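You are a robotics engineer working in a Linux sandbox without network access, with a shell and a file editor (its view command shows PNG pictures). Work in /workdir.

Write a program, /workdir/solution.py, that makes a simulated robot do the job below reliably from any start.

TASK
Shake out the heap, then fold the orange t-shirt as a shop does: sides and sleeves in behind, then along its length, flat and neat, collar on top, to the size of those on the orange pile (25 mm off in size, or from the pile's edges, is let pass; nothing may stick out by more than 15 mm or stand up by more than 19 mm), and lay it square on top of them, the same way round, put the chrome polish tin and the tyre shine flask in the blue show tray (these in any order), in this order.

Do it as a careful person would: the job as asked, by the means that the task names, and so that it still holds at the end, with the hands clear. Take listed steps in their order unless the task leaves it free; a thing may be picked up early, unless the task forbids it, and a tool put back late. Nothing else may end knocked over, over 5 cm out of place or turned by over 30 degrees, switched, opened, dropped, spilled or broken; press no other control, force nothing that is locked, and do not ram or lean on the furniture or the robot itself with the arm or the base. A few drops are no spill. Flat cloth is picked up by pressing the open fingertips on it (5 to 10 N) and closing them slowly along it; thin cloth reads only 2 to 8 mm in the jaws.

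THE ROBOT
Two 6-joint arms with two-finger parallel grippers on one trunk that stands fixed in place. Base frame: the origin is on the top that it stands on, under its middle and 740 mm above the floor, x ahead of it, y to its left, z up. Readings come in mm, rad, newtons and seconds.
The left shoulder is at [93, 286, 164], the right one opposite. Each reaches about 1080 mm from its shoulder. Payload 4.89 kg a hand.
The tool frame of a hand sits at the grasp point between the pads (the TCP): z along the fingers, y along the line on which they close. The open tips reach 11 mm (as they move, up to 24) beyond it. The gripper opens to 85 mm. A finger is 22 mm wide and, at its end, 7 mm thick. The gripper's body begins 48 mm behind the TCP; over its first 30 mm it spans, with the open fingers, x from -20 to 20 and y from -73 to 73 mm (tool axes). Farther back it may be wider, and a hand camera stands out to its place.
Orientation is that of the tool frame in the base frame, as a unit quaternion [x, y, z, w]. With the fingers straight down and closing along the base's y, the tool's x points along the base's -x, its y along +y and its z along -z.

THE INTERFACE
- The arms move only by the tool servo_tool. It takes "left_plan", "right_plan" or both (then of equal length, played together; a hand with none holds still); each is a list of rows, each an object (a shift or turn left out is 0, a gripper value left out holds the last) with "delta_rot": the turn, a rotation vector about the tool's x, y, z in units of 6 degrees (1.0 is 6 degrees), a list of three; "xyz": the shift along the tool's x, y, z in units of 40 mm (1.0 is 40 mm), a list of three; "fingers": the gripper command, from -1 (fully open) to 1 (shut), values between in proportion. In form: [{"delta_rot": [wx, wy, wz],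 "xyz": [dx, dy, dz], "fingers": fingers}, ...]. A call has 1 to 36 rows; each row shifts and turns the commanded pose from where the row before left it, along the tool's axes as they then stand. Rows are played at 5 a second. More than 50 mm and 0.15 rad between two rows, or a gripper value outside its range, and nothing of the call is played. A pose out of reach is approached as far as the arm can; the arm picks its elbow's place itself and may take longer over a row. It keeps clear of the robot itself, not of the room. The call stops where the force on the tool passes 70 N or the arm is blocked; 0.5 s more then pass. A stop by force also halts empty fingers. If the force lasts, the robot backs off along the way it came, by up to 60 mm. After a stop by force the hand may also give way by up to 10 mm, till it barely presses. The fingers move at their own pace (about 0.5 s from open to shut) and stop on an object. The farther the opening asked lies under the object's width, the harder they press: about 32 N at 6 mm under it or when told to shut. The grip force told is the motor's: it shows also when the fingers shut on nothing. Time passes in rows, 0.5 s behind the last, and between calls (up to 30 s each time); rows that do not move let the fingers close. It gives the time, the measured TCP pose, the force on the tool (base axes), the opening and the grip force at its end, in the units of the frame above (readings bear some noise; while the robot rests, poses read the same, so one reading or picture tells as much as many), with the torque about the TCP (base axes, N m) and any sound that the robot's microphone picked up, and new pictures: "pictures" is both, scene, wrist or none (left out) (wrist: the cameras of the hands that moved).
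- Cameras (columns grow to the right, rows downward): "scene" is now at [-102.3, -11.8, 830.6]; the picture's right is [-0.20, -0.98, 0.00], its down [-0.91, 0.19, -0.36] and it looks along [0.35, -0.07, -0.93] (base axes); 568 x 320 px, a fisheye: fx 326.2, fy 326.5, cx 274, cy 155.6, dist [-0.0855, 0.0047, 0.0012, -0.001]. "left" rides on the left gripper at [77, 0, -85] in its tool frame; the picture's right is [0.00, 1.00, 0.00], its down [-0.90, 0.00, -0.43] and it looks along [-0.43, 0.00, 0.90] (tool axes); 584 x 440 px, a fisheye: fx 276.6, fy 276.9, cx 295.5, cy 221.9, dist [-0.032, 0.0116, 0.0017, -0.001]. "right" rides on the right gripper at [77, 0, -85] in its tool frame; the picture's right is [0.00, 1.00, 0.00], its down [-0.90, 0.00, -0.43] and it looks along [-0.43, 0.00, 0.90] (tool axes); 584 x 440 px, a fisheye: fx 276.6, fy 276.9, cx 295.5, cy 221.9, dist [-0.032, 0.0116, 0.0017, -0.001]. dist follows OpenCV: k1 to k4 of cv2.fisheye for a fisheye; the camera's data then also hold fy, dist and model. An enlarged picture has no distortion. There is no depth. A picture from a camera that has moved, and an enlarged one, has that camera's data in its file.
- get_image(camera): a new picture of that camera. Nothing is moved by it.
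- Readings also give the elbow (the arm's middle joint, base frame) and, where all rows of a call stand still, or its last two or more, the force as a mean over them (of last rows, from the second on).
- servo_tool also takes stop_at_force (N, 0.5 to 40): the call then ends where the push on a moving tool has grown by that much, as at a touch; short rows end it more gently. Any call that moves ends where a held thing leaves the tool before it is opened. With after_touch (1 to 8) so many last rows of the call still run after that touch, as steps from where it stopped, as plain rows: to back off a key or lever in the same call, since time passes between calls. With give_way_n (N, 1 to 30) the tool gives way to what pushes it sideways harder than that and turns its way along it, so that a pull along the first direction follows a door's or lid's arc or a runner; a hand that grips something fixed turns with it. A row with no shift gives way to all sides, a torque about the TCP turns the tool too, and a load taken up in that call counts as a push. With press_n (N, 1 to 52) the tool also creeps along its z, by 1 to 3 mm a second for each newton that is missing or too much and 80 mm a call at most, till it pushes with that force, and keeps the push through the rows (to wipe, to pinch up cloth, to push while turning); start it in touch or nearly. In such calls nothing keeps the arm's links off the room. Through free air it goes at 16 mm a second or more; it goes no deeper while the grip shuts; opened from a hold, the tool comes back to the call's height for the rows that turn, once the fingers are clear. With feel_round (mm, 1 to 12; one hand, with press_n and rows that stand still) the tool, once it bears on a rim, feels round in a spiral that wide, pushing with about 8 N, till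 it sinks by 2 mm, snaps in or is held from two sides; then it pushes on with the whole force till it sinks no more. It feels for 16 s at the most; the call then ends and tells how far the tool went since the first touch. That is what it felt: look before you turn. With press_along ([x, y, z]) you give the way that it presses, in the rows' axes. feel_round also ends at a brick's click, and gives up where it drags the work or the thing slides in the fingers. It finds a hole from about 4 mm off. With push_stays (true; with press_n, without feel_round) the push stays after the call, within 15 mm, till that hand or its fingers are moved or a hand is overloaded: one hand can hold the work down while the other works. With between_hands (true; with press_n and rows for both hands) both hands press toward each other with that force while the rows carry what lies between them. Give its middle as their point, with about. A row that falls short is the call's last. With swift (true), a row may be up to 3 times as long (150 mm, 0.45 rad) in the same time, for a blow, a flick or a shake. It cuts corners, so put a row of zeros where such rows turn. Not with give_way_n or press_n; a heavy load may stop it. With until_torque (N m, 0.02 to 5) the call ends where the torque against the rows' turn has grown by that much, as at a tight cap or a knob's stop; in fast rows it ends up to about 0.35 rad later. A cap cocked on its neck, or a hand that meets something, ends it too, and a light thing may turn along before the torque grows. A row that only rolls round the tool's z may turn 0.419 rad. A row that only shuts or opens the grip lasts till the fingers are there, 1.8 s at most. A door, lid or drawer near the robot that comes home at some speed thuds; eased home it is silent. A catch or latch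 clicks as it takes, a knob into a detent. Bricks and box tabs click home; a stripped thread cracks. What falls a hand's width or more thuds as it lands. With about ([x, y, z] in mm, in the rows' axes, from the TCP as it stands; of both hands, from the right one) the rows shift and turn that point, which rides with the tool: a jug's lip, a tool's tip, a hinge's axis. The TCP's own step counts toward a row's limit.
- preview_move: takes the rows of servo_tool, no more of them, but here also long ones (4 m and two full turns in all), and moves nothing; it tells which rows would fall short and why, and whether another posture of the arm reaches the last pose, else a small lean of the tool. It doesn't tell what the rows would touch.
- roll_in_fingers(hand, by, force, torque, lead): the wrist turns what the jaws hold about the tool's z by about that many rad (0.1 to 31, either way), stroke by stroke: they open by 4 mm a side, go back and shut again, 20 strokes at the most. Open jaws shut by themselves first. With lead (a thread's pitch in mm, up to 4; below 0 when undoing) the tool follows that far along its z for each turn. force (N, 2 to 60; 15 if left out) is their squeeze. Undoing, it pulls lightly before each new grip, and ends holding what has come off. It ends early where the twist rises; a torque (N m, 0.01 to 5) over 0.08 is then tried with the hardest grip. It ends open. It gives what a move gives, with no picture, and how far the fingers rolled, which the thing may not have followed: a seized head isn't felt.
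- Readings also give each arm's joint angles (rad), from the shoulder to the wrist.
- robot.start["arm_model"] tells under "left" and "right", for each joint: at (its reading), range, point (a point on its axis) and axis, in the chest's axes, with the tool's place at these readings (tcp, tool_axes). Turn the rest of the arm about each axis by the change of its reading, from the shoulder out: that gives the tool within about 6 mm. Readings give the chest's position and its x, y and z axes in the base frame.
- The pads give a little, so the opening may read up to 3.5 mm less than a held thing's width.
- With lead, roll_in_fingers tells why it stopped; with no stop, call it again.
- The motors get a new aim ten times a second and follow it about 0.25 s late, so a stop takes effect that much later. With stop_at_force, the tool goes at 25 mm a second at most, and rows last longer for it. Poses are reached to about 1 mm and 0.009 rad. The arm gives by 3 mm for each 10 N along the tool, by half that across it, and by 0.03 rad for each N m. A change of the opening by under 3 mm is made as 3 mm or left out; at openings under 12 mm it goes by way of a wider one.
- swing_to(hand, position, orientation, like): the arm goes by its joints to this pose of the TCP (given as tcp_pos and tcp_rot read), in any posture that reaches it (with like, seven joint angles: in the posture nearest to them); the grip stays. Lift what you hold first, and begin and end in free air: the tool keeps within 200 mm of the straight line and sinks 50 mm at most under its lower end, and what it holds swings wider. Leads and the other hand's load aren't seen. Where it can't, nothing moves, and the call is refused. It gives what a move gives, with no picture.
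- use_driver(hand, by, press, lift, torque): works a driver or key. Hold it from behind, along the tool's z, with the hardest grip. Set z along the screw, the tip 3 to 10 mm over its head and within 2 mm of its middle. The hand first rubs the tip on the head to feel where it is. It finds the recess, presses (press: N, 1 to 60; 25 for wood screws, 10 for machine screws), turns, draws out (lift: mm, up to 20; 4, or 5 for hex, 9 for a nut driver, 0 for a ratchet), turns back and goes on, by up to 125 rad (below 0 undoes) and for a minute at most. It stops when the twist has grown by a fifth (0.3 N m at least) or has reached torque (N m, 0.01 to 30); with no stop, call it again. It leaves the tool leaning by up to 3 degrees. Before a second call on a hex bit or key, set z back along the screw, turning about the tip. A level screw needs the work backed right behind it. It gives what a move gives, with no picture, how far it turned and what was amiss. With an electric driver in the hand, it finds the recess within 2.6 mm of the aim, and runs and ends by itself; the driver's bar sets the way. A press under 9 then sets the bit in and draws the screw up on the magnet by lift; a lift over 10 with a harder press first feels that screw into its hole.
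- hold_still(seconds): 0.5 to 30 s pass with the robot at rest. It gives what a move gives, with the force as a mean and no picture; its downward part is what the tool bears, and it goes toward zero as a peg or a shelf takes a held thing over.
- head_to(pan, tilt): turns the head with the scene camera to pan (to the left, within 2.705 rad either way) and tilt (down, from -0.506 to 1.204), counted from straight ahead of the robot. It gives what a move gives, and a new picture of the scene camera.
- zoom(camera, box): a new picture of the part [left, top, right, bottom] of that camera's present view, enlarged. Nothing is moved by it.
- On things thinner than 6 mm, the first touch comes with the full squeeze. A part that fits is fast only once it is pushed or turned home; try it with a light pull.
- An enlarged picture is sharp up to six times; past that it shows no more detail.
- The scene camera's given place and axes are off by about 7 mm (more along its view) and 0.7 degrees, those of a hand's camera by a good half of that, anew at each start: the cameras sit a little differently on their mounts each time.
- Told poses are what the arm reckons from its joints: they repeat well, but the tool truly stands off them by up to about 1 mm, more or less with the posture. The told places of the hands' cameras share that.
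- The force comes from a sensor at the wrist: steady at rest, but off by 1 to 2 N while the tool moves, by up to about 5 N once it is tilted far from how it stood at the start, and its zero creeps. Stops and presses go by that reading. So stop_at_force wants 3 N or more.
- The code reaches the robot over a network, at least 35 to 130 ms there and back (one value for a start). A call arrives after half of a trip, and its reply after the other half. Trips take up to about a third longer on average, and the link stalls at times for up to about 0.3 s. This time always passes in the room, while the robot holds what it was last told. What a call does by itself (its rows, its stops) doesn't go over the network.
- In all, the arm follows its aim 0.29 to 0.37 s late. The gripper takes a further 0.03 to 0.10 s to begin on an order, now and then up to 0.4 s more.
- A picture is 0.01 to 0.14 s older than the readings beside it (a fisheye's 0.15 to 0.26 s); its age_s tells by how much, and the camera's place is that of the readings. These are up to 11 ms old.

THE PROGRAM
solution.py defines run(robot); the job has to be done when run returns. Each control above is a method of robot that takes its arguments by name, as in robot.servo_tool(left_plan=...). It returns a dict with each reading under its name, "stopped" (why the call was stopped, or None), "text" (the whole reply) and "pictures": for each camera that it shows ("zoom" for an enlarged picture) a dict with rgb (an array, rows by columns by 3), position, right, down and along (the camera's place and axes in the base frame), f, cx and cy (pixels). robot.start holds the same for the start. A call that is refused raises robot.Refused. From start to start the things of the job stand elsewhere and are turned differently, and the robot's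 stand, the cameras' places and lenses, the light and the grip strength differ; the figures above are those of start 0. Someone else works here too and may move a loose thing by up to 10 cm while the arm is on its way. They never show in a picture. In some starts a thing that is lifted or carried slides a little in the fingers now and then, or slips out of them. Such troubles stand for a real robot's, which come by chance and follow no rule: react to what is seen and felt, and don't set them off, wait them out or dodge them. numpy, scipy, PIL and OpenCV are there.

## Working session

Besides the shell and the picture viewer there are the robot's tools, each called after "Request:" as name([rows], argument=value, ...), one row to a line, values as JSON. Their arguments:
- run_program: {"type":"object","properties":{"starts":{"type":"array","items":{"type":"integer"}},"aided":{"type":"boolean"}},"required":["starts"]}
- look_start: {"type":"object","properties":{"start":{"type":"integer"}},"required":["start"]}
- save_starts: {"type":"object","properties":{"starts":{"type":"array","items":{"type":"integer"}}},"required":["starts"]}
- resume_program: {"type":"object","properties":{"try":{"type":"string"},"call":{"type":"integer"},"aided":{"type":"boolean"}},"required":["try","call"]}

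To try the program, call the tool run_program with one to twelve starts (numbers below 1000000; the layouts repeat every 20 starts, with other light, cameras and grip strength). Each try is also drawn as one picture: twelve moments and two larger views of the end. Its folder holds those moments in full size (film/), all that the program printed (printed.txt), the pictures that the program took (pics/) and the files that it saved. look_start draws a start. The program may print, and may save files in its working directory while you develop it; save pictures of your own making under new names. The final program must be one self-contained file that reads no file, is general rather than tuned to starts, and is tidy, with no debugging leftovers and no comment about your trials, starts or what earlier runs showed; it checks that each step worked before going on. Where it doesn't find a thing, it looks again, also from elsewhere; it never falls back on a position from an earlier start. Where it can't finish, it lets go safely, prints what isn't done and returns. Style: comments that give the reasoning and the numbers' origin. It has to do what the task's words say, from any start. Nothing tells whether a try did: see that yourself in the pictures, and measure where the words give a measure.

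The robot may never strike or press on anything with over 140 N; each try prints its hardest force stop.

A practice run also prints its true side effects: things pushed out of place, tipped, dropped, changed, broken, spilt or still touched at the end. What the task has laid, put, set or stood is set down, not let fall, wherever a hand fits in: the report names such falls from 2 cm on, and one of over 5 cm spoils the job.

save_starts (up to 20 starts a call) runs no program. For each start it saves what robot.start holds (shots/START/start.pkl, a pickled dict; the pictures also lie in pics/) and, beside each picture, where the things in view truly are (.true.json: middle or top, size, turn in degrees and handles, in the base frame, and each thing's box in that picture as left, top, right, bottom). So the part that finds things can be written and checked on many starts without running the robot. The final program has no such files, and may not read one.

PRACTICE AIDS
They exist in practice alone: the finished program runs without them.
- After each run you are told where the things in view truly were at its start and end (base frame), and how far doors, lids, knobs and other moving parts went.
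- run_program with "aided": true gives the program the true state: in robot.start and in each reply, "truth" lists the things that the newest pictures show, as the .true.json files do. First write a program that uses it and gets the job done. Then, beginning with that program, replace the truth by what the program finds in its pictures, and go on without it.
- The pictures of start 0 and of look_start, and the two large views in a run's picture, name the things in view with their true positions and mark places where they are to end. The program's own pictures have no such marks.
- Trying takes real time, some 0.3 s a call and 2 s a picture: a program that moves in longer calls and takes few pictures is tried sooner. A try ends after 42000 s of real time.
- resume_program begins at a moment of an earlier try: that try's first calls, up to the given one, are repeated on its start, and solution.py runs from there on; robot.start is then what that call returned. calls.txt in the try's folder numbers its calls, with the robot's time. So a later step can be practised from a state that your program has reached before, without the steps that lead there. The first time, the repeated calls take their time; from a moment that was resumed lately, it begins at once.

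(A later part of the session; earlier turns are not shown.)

View /workdir/w/t.png

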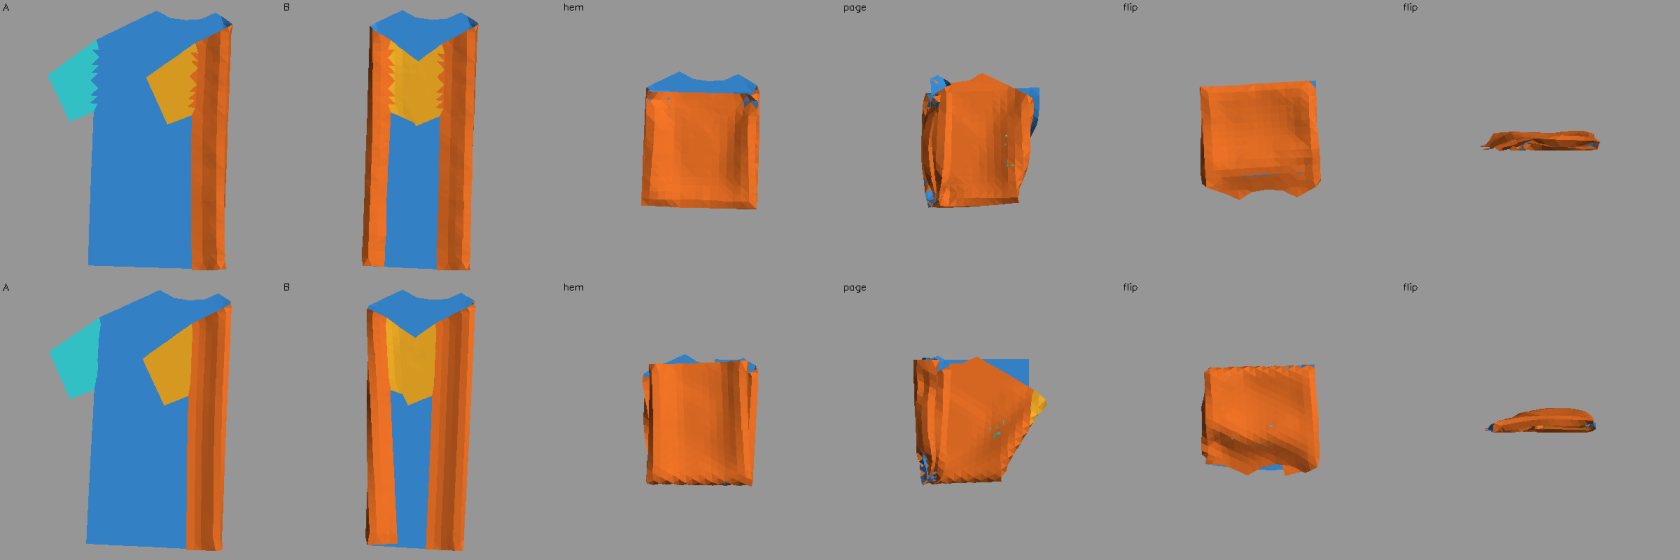

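```bash
cd /workdir; ls; ls w sim runs | head -150; wc -l w/*.py sim/*.py
```

```text
pics
runs
shots
sim
solution.py
start0
w
runs:
003_start1
004_start0
004_start1
004_start10
004_start13
004_start16
004_start17
004_start18
004_start2
004_start3
004_start5
004_start6
004_start9
005_start1
005_start18
005_start2
005_start5
005_start6
005_start9
006_start0
006_start1
006_start2
006_start3
006_start6
007_start1
007_start13
007_start2
007_start5
007_start6
007_start9
008_start0
008_start11
008_start17
008_start18
008_start3
008_start7
009_start0
009_start1
009_start11
009_start17
009_start3
009_start6
010_start0
010_start1
010_start16
010_start17
010_start6
010_start7

sim:
A0.pkl
A1.pkl
B0.pkl
B1.pkl
H0.pkl
H1.pkl
c2.py
cl.py
dstrip17.pkl
dstrip22.pkl
go.sh
hemover17.pkl
hemover22.pkl
k1.py
k2.py
k3.py
ops.py
pack0_110.pkl
pack0_140.pkl
pack0_170.pkl
pack17_280.pkl
pack17_420.pkl
pack1_110.pkl
pack1_140.pkl
pack1_170.pkl
pack24_280.pkl
pack24_420.pkl
roll17_130.pkl
roll17_200.pkl
roll24_130.pkl
roll24_200.pkl
sh.py
sh17.pkl
sh22.pkl
sh24.pkl
shop17_590.pkl
shop17_680.pkl
shop24_590.pkl
shop24_680.pkl
strip.pkl
strip0.pkl
strip1.pkl
strip17.pkl
strip24.pkl
t1.py
t2.py
t3.py
t4.py
t5.py
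t6.py
t7.py
t8.py
topover17.pkl
topover22.pkl

w:
dry.py
e1.py
e2.py
e3.py
e4.py
geo.py
hx.py
lg.sh
lib0.py
lib1.py
m0.png
m1.png
p1.py
p2.py
p3.py
p3_009.py
r1.py
r2.py
rv.py
show.py
t.png
t1.png
t6.png
tv.py
tv2.py
v10.py
v9.py
    43 w/dry.py
    11 w/e1.py
    66 w/e2.py
    48 w/e3.py
    81 w/e4.py
    43 w/geo.py
    62 w/hx.py
   131 w/lib0.py
   119 w/lib1.py
   242 w/p1.py
   247 w/p2.py
   471 w/p3.py
   463 w/p3_009.py
    37 w/r1.py
    52 w/r2.py
    42 w/rv.py
    11 w/show.py
    33 w/tv.py
    30 w/tv2.py
     5 w/v10.py
     3 w/v9.py
    70 sim/c2.py
   125 sim/cl.py
    13 sim/k1.py
    11 sim/k2.py
    32 sim/k3.py
    33 sim/ops.py
     4 sim/sh.py
     9 sim/t1.py
    11 sim/t2.py
    12 sim/t3.py
    14 sim/t4.py
    14 sim/t5.py
    12 sim/t6.py
    16 sim/t7.py
    14 sim/t8.py
  2630 total
```

```bash
cd /workdir; cat w/p1.py
```

```text
"""Folds a heaped t-shirt onto the pile of folded ones, then puts the tin and the flask in the tray.

Lengths are in mm and angles in rad. All places are in the bench's axes: u runs along the bench,
away from the robot, v across it to the left, z up from its top.

The shirt is handled in short actions. Each ends with the shirt lying free, and a picture from
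above then decides on the next one, so a slip or a poor fold is simply met by an earlier action:

  heap -> held by two opposite corners -> flat, face up -> strip -> packet -> on the pile
"""
import cv2
import numpy as np
from scipy.spatial.transform import Rotation

L, R = "left", "right"
DEG = np.pi / 180
UP = np.array([0.0, 0.0, 1.0])
TO_BENCH = Rotation.from_rotvec(-45 * DEG * UP)  # the robot is mounted at 45 degrees to its bench
FINGERS_DOWN = Rotation.from_quat([0, 1, 0, 0])

# The arms, from robot.start["arm_model"]: where their feet stand, the shoulder's height, the length
# of upper arm plus forearm, and the wrist's offsets (behind the TCP, sideways, along the last link).
FOOT = {L: np.array([339.0, 255.0]), R: np.array([-255.0, -339.0])}
SHOULDER_Z, ARM_LENGTH, WRIST_BACK, WRIST_SIDE, WRIST_LINK = 164, 817, 242, 134, 100
MAX_STRETCH = 0.985  # of ARM_LENGTH; the elbow's stop is just beyond
# An arm's own foot and shoulder keep its fingertips this far from their axis: on the bench, and above them.
FOOT_CLEARANCE, SHOULDER_CLEARANCE = 140, 105
OPEN, FINGER, FINGER_WIDTH = 85, 7, 22


class Trouble(Exception):
    """An action did not work out. The hands let go and the scene is looked at again."""


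def vec(*values):
    return np.array(values, float)


def norm(a):
    return np.linalg.norm(a, axis=-1)


def unit(a):
    return a / norm(a)


def heading(angle):
    return vec(np.cos(angle), np.sin(angle))


def angle_of(d):
    return np.arctan2(d[1], d[0])


def left_of(d):
    return vec(-d[1], d[0])


def right_of(d):
    return vec(d[1], -d[0])


def wrap(angle, period=2 * np.pi):
    return (angle + period / 2) % period - period / 2


# ------------------------------------------------------------------------------------------ arms

def tip_reach(gap):
    """How far the fingertips stand beyond the TCP: they swing on 57 mm links, from 11 to 24 mm."""
    return np.sqrt(57 ** 2 - (gap / 2 - 5.5) ** 2) - 32.7


def tilt(lean):
    """The turn that makes downward fingers point towards `lean`, by as many rad as it is long."""
    return Rotation.from_rotvec([lean[1], -lean[0], 0])


class Pose:
    """A hand, told by the point between its fingertips, since that is what holds the cloth.

    yaw is the way the hand's camera faces; the jaws close across it. gap None keeps the opening.
    """

    def __init__(self, at, z, yaw, lean=(0, 0), gap=None):
        self.at, self.z, self.yaw, self.lean, self.gap = vec(*at), z, yaw, vec(*lean), gap

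    @classmethod
    def of(cls, tips, rotation, near_yaw=0):
        along = rotation.apply(UP)
        lean = along[:2] / max(norm(along[:2]), 1e-9) * np.arccos(np.clip(-along[2], -1, 1))
        facing = (tilt(lean).inv() * rotation).apply([-1, 0, 0])
        return cls(tips[:2], tips[2], near_yaw + wrap(angle_of(facing) - near_yaw), lean)

    @property
    def tips(self):
        return vec(*self.at, self.z)

    @property
    def rotation(self):
        return tilt(self.lean) * Rotation.from_rotvec(self.yaw * UP) * FINGERS_DOWN

    def but(self, **changes):
        return Pose(**{**vars(self), **changes})

    def turned(self, rotvec):
        """Turned about the fingertips."""
        return Pose.of(self.tips, Rotation.from_rotvec(rotvec) * self.rotation, self.yaw).but(gap=self.gap)

    def towards(self, other, share):
        return Pose(*(getattr(self, k) + share * (getattr(other, k) - getattr(self, k))
                      for k in ("at", "z", "yaw", "lean")))


def arm_stretch(hand, tcp, along):
    """How far the arm is stretched (1 is straight), and its wrist's distance from its foot's axis."""
    wrist = tcp - WRIST_BACK * along - vec(*FOOT[hand], SHOULDER_Z)
    radius = norm(wrist[..., :2])
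    offset = np.arcsin(WRIST_SIDE / np.maximum(radius, WRIST_SIDE))
    swing = np.arctan2(wrist[..., 1], wrist[..., 0]) + (offset if hand == L else -offset)
    side = np.stack([-np.sin(swing), np.cos(swing), 0 * swing], -1)
    link = np.cross(along, side)
    forearm_end = wrist - WRIST_LINK * link / (norm(link)[..., None] + 1e-9)
    return np.sqrt(np.maximum(norm(forearm_end) ** 2 - WRIST_SIDE ** 2, 0)) / ARM_LENGTH, radius


def within_reach(hand, pose, gap):
    """The TCP and rotation for a pose, leaned about the fingertips as little as the arm needs."""
    outward = unit(pose.at - FOOT[hand])
    angles = np.arange(-100, 101) * DEG
    turns = Rotation.from_rotvec(np.outer(angles, [outward[1], -outward[0], 0]))
    along = turns.apply(pose.rotation.apply(UP))
    tcp = pose.tips - tip_reach(gap) * along
    stretch, radius = arm_stretch(hand, tcp, along)
    # Near the bench the wrist must stay 268 mm from the foot's axis to clear the shoulder, above it 240.
    least_radius = np.interp(pose.z, [80, 180], [268, 240])
    excess = np.maximum(stretch - MAX_STRETCH, 0) * ARM_LENGTH + np.maximum(least_radius - radius, 0)
    best = int(np.argmin(excess + np.abs(angles) + 1e3 * (along[:, 2] > 0.05)))
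    return tcp[best], turns[best] * pose.rotation


def resting(hand, pose, height):
    """The pose raised or lowered till the lowest corner of its fingertips is at that height."""
    rise_x, rise_y, _ = np.abs(within_reach(hand, pose.but(z=height + 10), pose.gap)[1].as_matrix()[2])
    return pose.but(z=height + FINGER_WIDTH / 2 * rise_x + (pose.gap / 2 + FINGER) * rise_y)


class Arms:
    """Turns waypoints into rows of servo_tool, and keeps the newest readings."""

    def __init__(self, robot):
        self.robot, self.state = robot, robot.start
        self.asked = {hand: self.gap(hand) for hand in (L, R)}

    def gap(self, hand):
        return min(self.state[hand + "_grip_width"], OPEN)

    def push(self, hand):
        """The upward force on the hand. Its zero creeps, so only differences count."""
        return self.state[hand + "_contact_force"][2]

    def tool(self, hand):
        return (TO_BENCH.apply(self.state[hand + "_tcp_pos"]),
                TO_BENCH * Rotation.from_quat(self.state[hand + "_tcp_rot"]))

    def pose(self, hand):
        tcp, rotation = self.tool(hand)
        joints = self.state[hand + "_joint angles"]
        # The first and last joint tell on which turn the yaw is, so that no move winds the wrist up.
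        rough_yaw = (joints[0] - joints[-1]) * (1 if hand == R else -1) - 45 * DEG
        return Pose.of(tcp + tip_reach(self.asked[hand]) * rotation.apply(UP), rotation, rough_yaw)

    def rows(self, ways, steps):
        """The rows for each hand, evenly paced within each leg, and the leg that each row belongs to."""
        last = {hand: self.tool(hand) for hand in ways}
        start = {hand: self.pose(hand) for hand in ways}
        gaps = dict(self.asked)
        plans, legs = {hand: [] for hand in ways}, []
        for leg, step in enumerate(steps):
            goal = {hand: way[min(leg, len(way) - 1)] for hand, way in ways.items()}
            before = dict(gaps)
            gaps.update({hand: g.gap for hand, g in goal.items() if g.gap is not None})

            def tool_at(hand, share):
                gap = before[hand] + share * (gaps[hand] - before[hand])
                return within_reach(hand, start[hand].towards(goal[hand], share), gap)

            turn = 0.42 if step > 50 else 0.14  # just under the limits of swift and plain rows
            shares, effort = np.linspace(0, 1, 13), np.zeros(13)
            for hand in ways:
                tools = [last[hand]] + [tool_at(hand, s) for s in shares[1:]]
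                for i, (a, b) in enumerate(zip(tools, tools[1:]), 1):
                    effort[i] = max(effort[i], norm(b[0] - a[0]) / step, (a[1].inv() * b[1]).magnitude() / turn, 1e-6)
            count = int(np.ceil(effort.sum()))
            for share in np.interp(np.arange(1, count + 1) / count, np.cumsum(effort) / effort.sum(), shares):
                moves = {}
                for hand in ways:
                    (p0, r0), (p1, r1) = last[hand], tool_at(hand, share)
                    moves[hand] = (p1 - p0, (r0.inv() * r1).as_rotvec(), r0)
                    last[hand] = p1, r1
                # The lean for reach can set in abruptly; such a row is cut up to stay within the limits.
                limit = 3 if step > 50 else 1
                parts = int(max(max(norm(d) / 49.5, norm(w) / 0.149) for d, w, _ in moves.values()) / limit) + 1
                for part in range(parts):
                    legs.append(leg)
                    for hand, (shift, spin, r0) in moves.items():
                        axes = r0 * Rotation.from_rotvec(spin * part / parts)
                        row = {"xyz": (axes.inv().apply(shift) / parts / 40).tolist(),
                               "delta_rot": (spin / parts / (6 * DEG)).tolist()}
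                        if goal[hand].gap is not None:
                            row["fingers"] = float(1 - 2 * goal[hand].gap / OPEN)
                        plans[hand].append(row)
            start = goal
        return plans, legs

    def move(self, ways, step=48, **options):
        """Plays the hands' lists of poses together. step is the mm per row, one for all legs or one each."""
        count = max(map(len, ways.values()))
        steps = list(np.broadcast_to(step, count))
        plans, legs = self.rows(ways, steps)
        if max(steps) > 50:
            options["swift"] = True
        for first in range(0, len(legs), 36):
            part = {hand: plan[first:first + 36] for hand, plan in plans.items()}
            self.state = self.robot.servo_tool(**{hand + "_plan": rows for hand, rows in part.items()}, **options)
            short = [int(text.split()[1].strip(",")) for key, text in self.state.items() if "out of reach" in key]
            for hand, rows in part.items():
                for row in rows[:min(short, default=36)]:
                    self.asked[hand] = (1 - row["fingers"]) * OPEN / 2 if "fingers" in row else self.asked[hand]
            if self.state["stopped"]:
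                self.asked.update({hand: self.gap(hand) for hand in ways})
                if "stop_at_force" in options:
                    return
                raise Trouble("a move was stopped: " + self.state["stopped"])
            if short:
                # A row that falls short ends the call. A waypoint may be skipped, the goal may not.
                leg = legs[first + min(short) - 1] + 1
                if leg < count:
                    rest = {hand: way[min(leg, len(way) - 1):] for hand, way in ways.items()}
                    return self.move(rest, steps[leg:], **{k: v for k, v in options.items() if k != "swift"})
                if any(norm(self.pose(hand).tips - way[-1].tips) > 15 for hand, way in ways.items()):
                    raise Trouble("a hand can't get to its goal")
```

```bash
cd /workdir; cat w/p2.py
```

```text
# -------------------------------------------------------------------------------------- pictures

# The shirt lying flat, measured from above: x across from its middle, y from the hem.
HALF_WIDTH, LENGTH = 229, 667
COLLAR_WIDTH = 152  # between the collar's two points, which are the shirt's top
PILE_WIDTH, PILE_LENGTH, PILE_TOP = 286, 372, 39
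TRAY_TOP, TRAY_FLOOR, BOARD_TOP = 30, 4, 10
TIN_WIDTH, TIN_HEIGHT = 52, 36
FLASK_WIDTH, FLASK_DEPTH, FLASK_SHOULDER, FLASK_HEIGHT = 44, 30, 85, 103


class Box:
    """A rectangle on the bench. `axis` runs along its length."""

    def __init__(self, middle, axis, width, length):
        self.middle, self.axis, self.width, self.length = middle, axis, width, length
        self.across = right_of(axis)

    @classmethod
    def around(cls, points):
        middle, (a, b), degrees = cv2.minAreaRect(points.astype(np.float32))
        axis = heading(degrees * DEG) if a > b else left_of(heading(degrees * DEG))
        return cls(vec(*middle), axis if axis[1] > 0 else -axis, min(a, b), max(a, b))

    def point(self, x, y):
        return self.middle + x * self.across + y * self.axis

    def corners(self, margin=0):
        x, y = self.width / 2 + margin, self.length / 2 + margin
        return np.array([self.point(x, y), self.point(-x, y), self.point(-x, -y), self.point(x, -y)])

    def outside(self, points):
        """How far points lie outside; negative within."""
        d = points - self.middle
        return np.maximum(np.abs(d @ self.across) - self.width / 2, np.abs(d @ self.axis) - self.length / 2)


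class Picture:
    """An enlarged picture of a hand's camera; those have no distortion."""

    def __init__(self, picture, shift):
        self.rgb, self.f, self.centre = picture["rgb"], picture["f"], vec(picture["cx"], picture["cy"])
        self.position = TO_BENCH.apply(picture["position"]) + shift
        self.axes = TO_BENCH.apply([picture[k] for k in ("right", "down", "along")])

    def pixels(self, points):
        d = (points - self.position) @ self.axes.T
        return self.centre + self.f * d[..., :2] / np.maximum(d[..., 2:], 1)

    def seen_on(self, points, z, plane):
        """Where points at height z appear on a map of another plane."""
        eye = self.position
        return eye[:2] + (points - eye[:2]) * (eye[2] - plane) / (eye[2] - z)


class Map:
    """A picture redrawn to scale on the level plane at height z, its colours relative to the grey bench."""

    def __init__(self, picture, z, low, high, cell=1.5):
        self.picture, self.z, self.low, self.cell = picture, z, vec(*low), cell
        self.places = np.stack(np.meshgrid(*(np.arange(a, b, cell) for a, b in zip(low, high))), -1)
        pixels = picture.pixels(np.dstack([self.places, np.full(self.places.shape[:2], z)])).astype(np.float32)
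        rgb = cv2.GaussianBlur(cv2.remap(picture.rgb, pixels, None, cv2.INTER_LINEAR), (3, 3), 0) + 1.0
        whole = picture.rgb[::4, ::4].reshape(-1, 3) + 1.0
        green, blue = whole[:, 1] / whole[:, 0], whole[:, 2] / whole[:, 0]
        grey = whole[(green > 0.84) & (blue > 0.68) & (blue < 1.3) & (whole[:, 0] > 70)]
        self.rgb = rgb / (np.median(grey, 0) if len(grey) else 128)
        self.seen = rgb.sum(-1) > 4
        self.green, self.blue = self.rgb[..., 1] / self.rgb[..., 0], self.rgb[..., 2] / self.rgb[..., 0]

    def cells(self, points):
        return np.round((points - self.low) / self.cell).astype(np.int32)

    def disc(self, diameter):
        return cv2.getStructuringElement(cv2.MORPH_ELLIPSE, (int(diameter / self.cell) | 1,) * 2)

    def is_plain(self):
        return (np.abs(self.green - 1) < 0.08) & (np.abs(self.blue - 1) < 0.17) & self.seen

    def is_blue(self):
        return (self.blue > 1.8) & (self.blue > 1.25 * self.green)

    def is_green(self):
        return (self.green > 1.3) & (self.green > 1.3 * self.blue)

    def is_wood(self):
        return (self.green > 0.7) & (self.green < 0.92) & (self.blue > 0.35) & (self.blue < 0.75)

    def is_orange(self):
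        # The cloth has green/red 0.48, and 0.69 where it blurs half into the bench. Parts of the
        # wooden floor reach that too, so the looser test only counts right beside plain cloth.
        sure = cv2.morphologyEx(np.uint8((self.green < 0.6) & (self.blue < 0.42)), cv2.MORPH_OPEN, self.disc(7))
        return (self.green < 0.69) & (self.blue < 0.55) & (cv2.dilate(sure, self.disc(13)) > 0)

    def blobs(self, mask, least_area, bridge=3):
        """The patches of a mask, largest first, with holes filled and gaps up to `bridge` closed."""
        mask = cv2.morphologyEx(np.uint8(mask), cv2.MORPH_CLOSE, self.disc(bridge))
        mask = cv2.morphologyEx(mask, cv2.MORPH_OPEN, self.disc(5))
        contours, _ = cv2.findContours(mask, cv2.RETR_EXTERNAL, cv2.CHAIN_APPROX_NONE)
        contours = [c for c in contours if cv2.contourArea(c) * self.cell ** 2 > least_area]
        return [Blob(self, c) for c in sorted(contours, key=cv2.contourArea, reverse=True)]

    def hidden_by(self, box, height):
        """The cells that a thing of that height covers in this picture."""
        corners = box.corners(8)
        seen = np.vstack([self.picture.seen_on(corners, z, self.z) for z in (0, height)])
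        mask = np.zeros(self.seen.shape, np.uint8)
        return cv2.fillConvexPoly(mask, cv2.convexHull(self.cells(seen)), 1) > 0


class Blob:
    """A patch on a map."""

    def __init__(self, chart, contour):
        self.map = chart
        self.mask = cv2.drawContours(np.zeros(chart.seen.shape, np.uint8), [contour], -1, 1, -1) > 0
        self.outline = chart.low + contour[:, 0] * chart.cell
        self.points = chart.places[self.mask]
        self.middle, self.area = self.points.mean(0), len(self.points) * chart.cell ** 2
        self.box = Box.around(self.outline)
        self.fill = self.area / (self.box.width * self.box.length)

    def extreme(self, direction):
        return self.outline[np.argmax(self.outline @ direction)]

    def edge(self, start, direction):
        """Where the patch ends on the line through `start`, going along `direction`."""
        d = self.outline - start
        along = (d @ direction)[np.abs(d @ left_of(direction)) < 3]
        if not len(along):
            raise Trouble("the shirt's outline is not where it should be")
        return start + along.max() * direction

    def inward(self, point):
        """The direction from a point of the outline into the patch."""
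        return unit(self.points[norm(self.points - point) < 45].mean(0) - point)

    def print_middle(self):
        """The middle of the white print, which is on the shirt's front; None if it doesn't show."""
        white = self.mask & (self.map.green > 0.8) & (self.map.rgb[..., 1] > 0.95)
        white &= cv2.erode(np.uint8(self.mask), self.map.disc(25)) > 0
        # Its white parts cover about 5000 mm^2.
        return self.map.places[white].mean(0) if white.sum() * self.map.cell ** 2 > 2500 else None

    def walk(self, start, distance, direction):
        """The point of the outline at that distance from `start`, on the side that `direction` tells."""
        ring = self.outline[np.abs(norm(self.outline - start) - distance) < 2]
        if not len(ring):
            raise Trouble("the shirt's outline is not where it should be")
        return ring[np.argmax(ring @ direction)]

    def collar(self):
        """The collar's near and far point, if it lies at the left end: the hull bridges the neck between them."""
        hull = cv2.convexHull(self.outline.astype(np.float32))[:, 0].astype(float)
        for a, b in zip(hull, np.roll(hull, 1, 0)):
            near, far = (a, b) if a[0] < b[0] else (b, a)
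            axis, middle = left_of(unit(far - near)), (near + far) / 2
            if abs(norm(far - near) - COLLAR_WIDTH) < 28 and axis[1] > 0.8 and (middle - self.middle) @ axis > 120:
                if 10 < (middle - self.edge(middle, axis)) @ axis < 45:
                    return near, far
        return None


def bench_edges(chart):
    """v of the bench's right and left edge: the widest band in which its grey shows."""
    share = chart.is_plain()[:, np.abs(chart.places[0, :, 0] - 560) < 220].mean(1)
    ends = np.flatnonzero(np.diff(np.r_[0, share > 0.12, 0])).reshape(-1, 2)
    if not len(ends):
        raise Trouble("the bench is not in view")
    return chart.low[1] + ends[np.argmax(np.diff(ends)), :] * chart.cell


def as_diagonal(shirt):
    """Grips for the shoulder and the hem corner of one side, if the shirt lies as lay_diagonal leaves it.

    The sleeve that hung free then lies flat at the near left, its top edge running away from the robot.
    """
    corner, cuff = shirt.extreme(vec(0, -1)), shirt.extreme(vec(-1, 1))
    ring = shirt.outline[np.abs(norm(shirt.outline - cuff) - 168) < 3]  # 168: from the cuff to the shoulder
    if not len(ring):
        return None
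    shoulder = ring[np.argmax(ring @ vec(1, 1))]
    top_edge = unit(shoulder - cuff)
    bulge = (shirt.edge((cuff + shoulder) / 2, left_of(top_edge)) - cuff) @ left_of(top_edge)
    square = norm(shirt.edge(cuff + 25 * top_edge, right_of(top_edge)) - cuff)
    # The cuff is 135 wide with the armpit's notch behind it, and the side is 580 long when taut.
    if abs(angle_of(top_edge)) < 40 * DEG and abs(bulge) < 15 and square > 90 and 380 < norm(shoulder - corner) < 600:
        return shoulder + 15 * shirt.inward(shoulder), corner + 18 * shirt.inward(corner)
    return None


def as_flat(shirt, collar, inset):
    """The far side's shoulder and hem, `inset` in from the side seam, if the shirt's far half lies flat."""
    near, far = collar
    axis, corner = left_of(unit(far - near)), shirt.extreme(vec(1, -1))
    side, hem = (unit(shirt.walk(corner, 150, way) - corner) for way in (axis, -right_of(axis)))
    # The collar's middle is 705 from a hem corner when all of the shirt is on the bench.
    if shirt.area < 330 * 600 or not 630 < norm((near + far) / 2 - corner) < 735 or abs(side @ hem) > 0.4:
        return None
    # The shoulder slopes by 28 degrees.
    shoulder = shirt.walk(far, (HALF_WIDTH - inset - COLLAR_WIDTH / 2) / np.cos(28 * DEG), right_of(axis))
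    return shoulder - 16 * axis, shirt.walk(corner, max(inset, 20), hem) + 16 * right_of(hem)


def as_folded(shirt):
    """The rectangle of a shirt whose sides are tucked in, and how far its long edges stray from it."""
    axis = max(shirt.box.axis, shirt.box.across, -shirt.box.across, key=lambda d: d[1])
    for _ in range(2):
        along = (shirt.outline - shirt.middle) @ axis
        # The shoulders slope for the top 35 mm, and the other end's corners are rounded.
        stations = shirt.middle + np.outer(np.linspace(along.min() + 40, along.max() - 65, 9), axis)
        near, far = (np.array([shirt.edge(s, side * right_of(axis)) for s in stations]) for side in (-1, 1))
        centres = (near + far) / 2
        axis = unit(centres[5:].mean(0) - centres[:4].mean(0))
    middle, across = centres.mean(0), right_of(axis)
    bottom = np.mean([shirt.edge(middle + x * across, -axis) for x in np.linspace(-80, 80, 5)], 0) @ axis
    top = (shirt.outline @ axis).max()
    box = Box(middle + ((top + bottom) / 2 - middle @ axis) * axis, axis, norm(far - near).mean(), top - bottom)
    return box, max(np.abs(box.outside(np.vstack([near, far]))).max(), box.outside(shirt.outline).max())


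def find_tray(picture, near):
    chart = Map(picture, TRAY_TOP, near - 250, near + 250)
    return next((b.box for b in chart.blobs(chart.is_blue(), 1.5e4, 9) if 110 < b.box.width < 160), None)


def find_flask(picture, near):
    """The flask's green shoulders. Its sides show as well unless the camera is right above it."""
    chart = Map(picture, BOARD_TOP + FLASK_SHOULDER, near - 250, near + 250, 1)
    return next((b.box for b in chart.blobs(chart.is_green(), 500, 25)), None)


def find_tin(picture, near):
    """The tin's lid mirrors the room, so it is known by its round rim rather than by a colour."""
    chart = Map(picture, BOARD_TOP + TIN_HEIGHT, near - 250, near + 250, 1)
    shade = cv2.GaussianBlur(np.log(chart.rgb), (0, 0), 1)
    slope_v, slope_u = np.gradient(shade, axis=(0, 1))
    rim = []
    for d in heading(np.arange(0, 360, 10) * DEG).T:
        outward, sideways = (np.abs(slope_u * a + slope_v * b).max(-1) for a, b in (d, left_of(d)))
        edge = cv2.dilate(np.clip((outward - sideways) / 0.03, 0, 1), chart.disc(3))
        rim.append(np.roll(edge, -np.round(TIN_WIDTH / 2 * d[::-1]).astype(int), (0, 1)))
    score = cv2.GaussianBlur(np.mean(rim, 0), (0, 0), 1)
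    best = np.unravel_index(np.argmax(score), score.shape)
    return Box(chart.places[best], vec(0, 1), TIN_WIDTH, TIN_WIDTH) if score[best] > 0.6 else None
```

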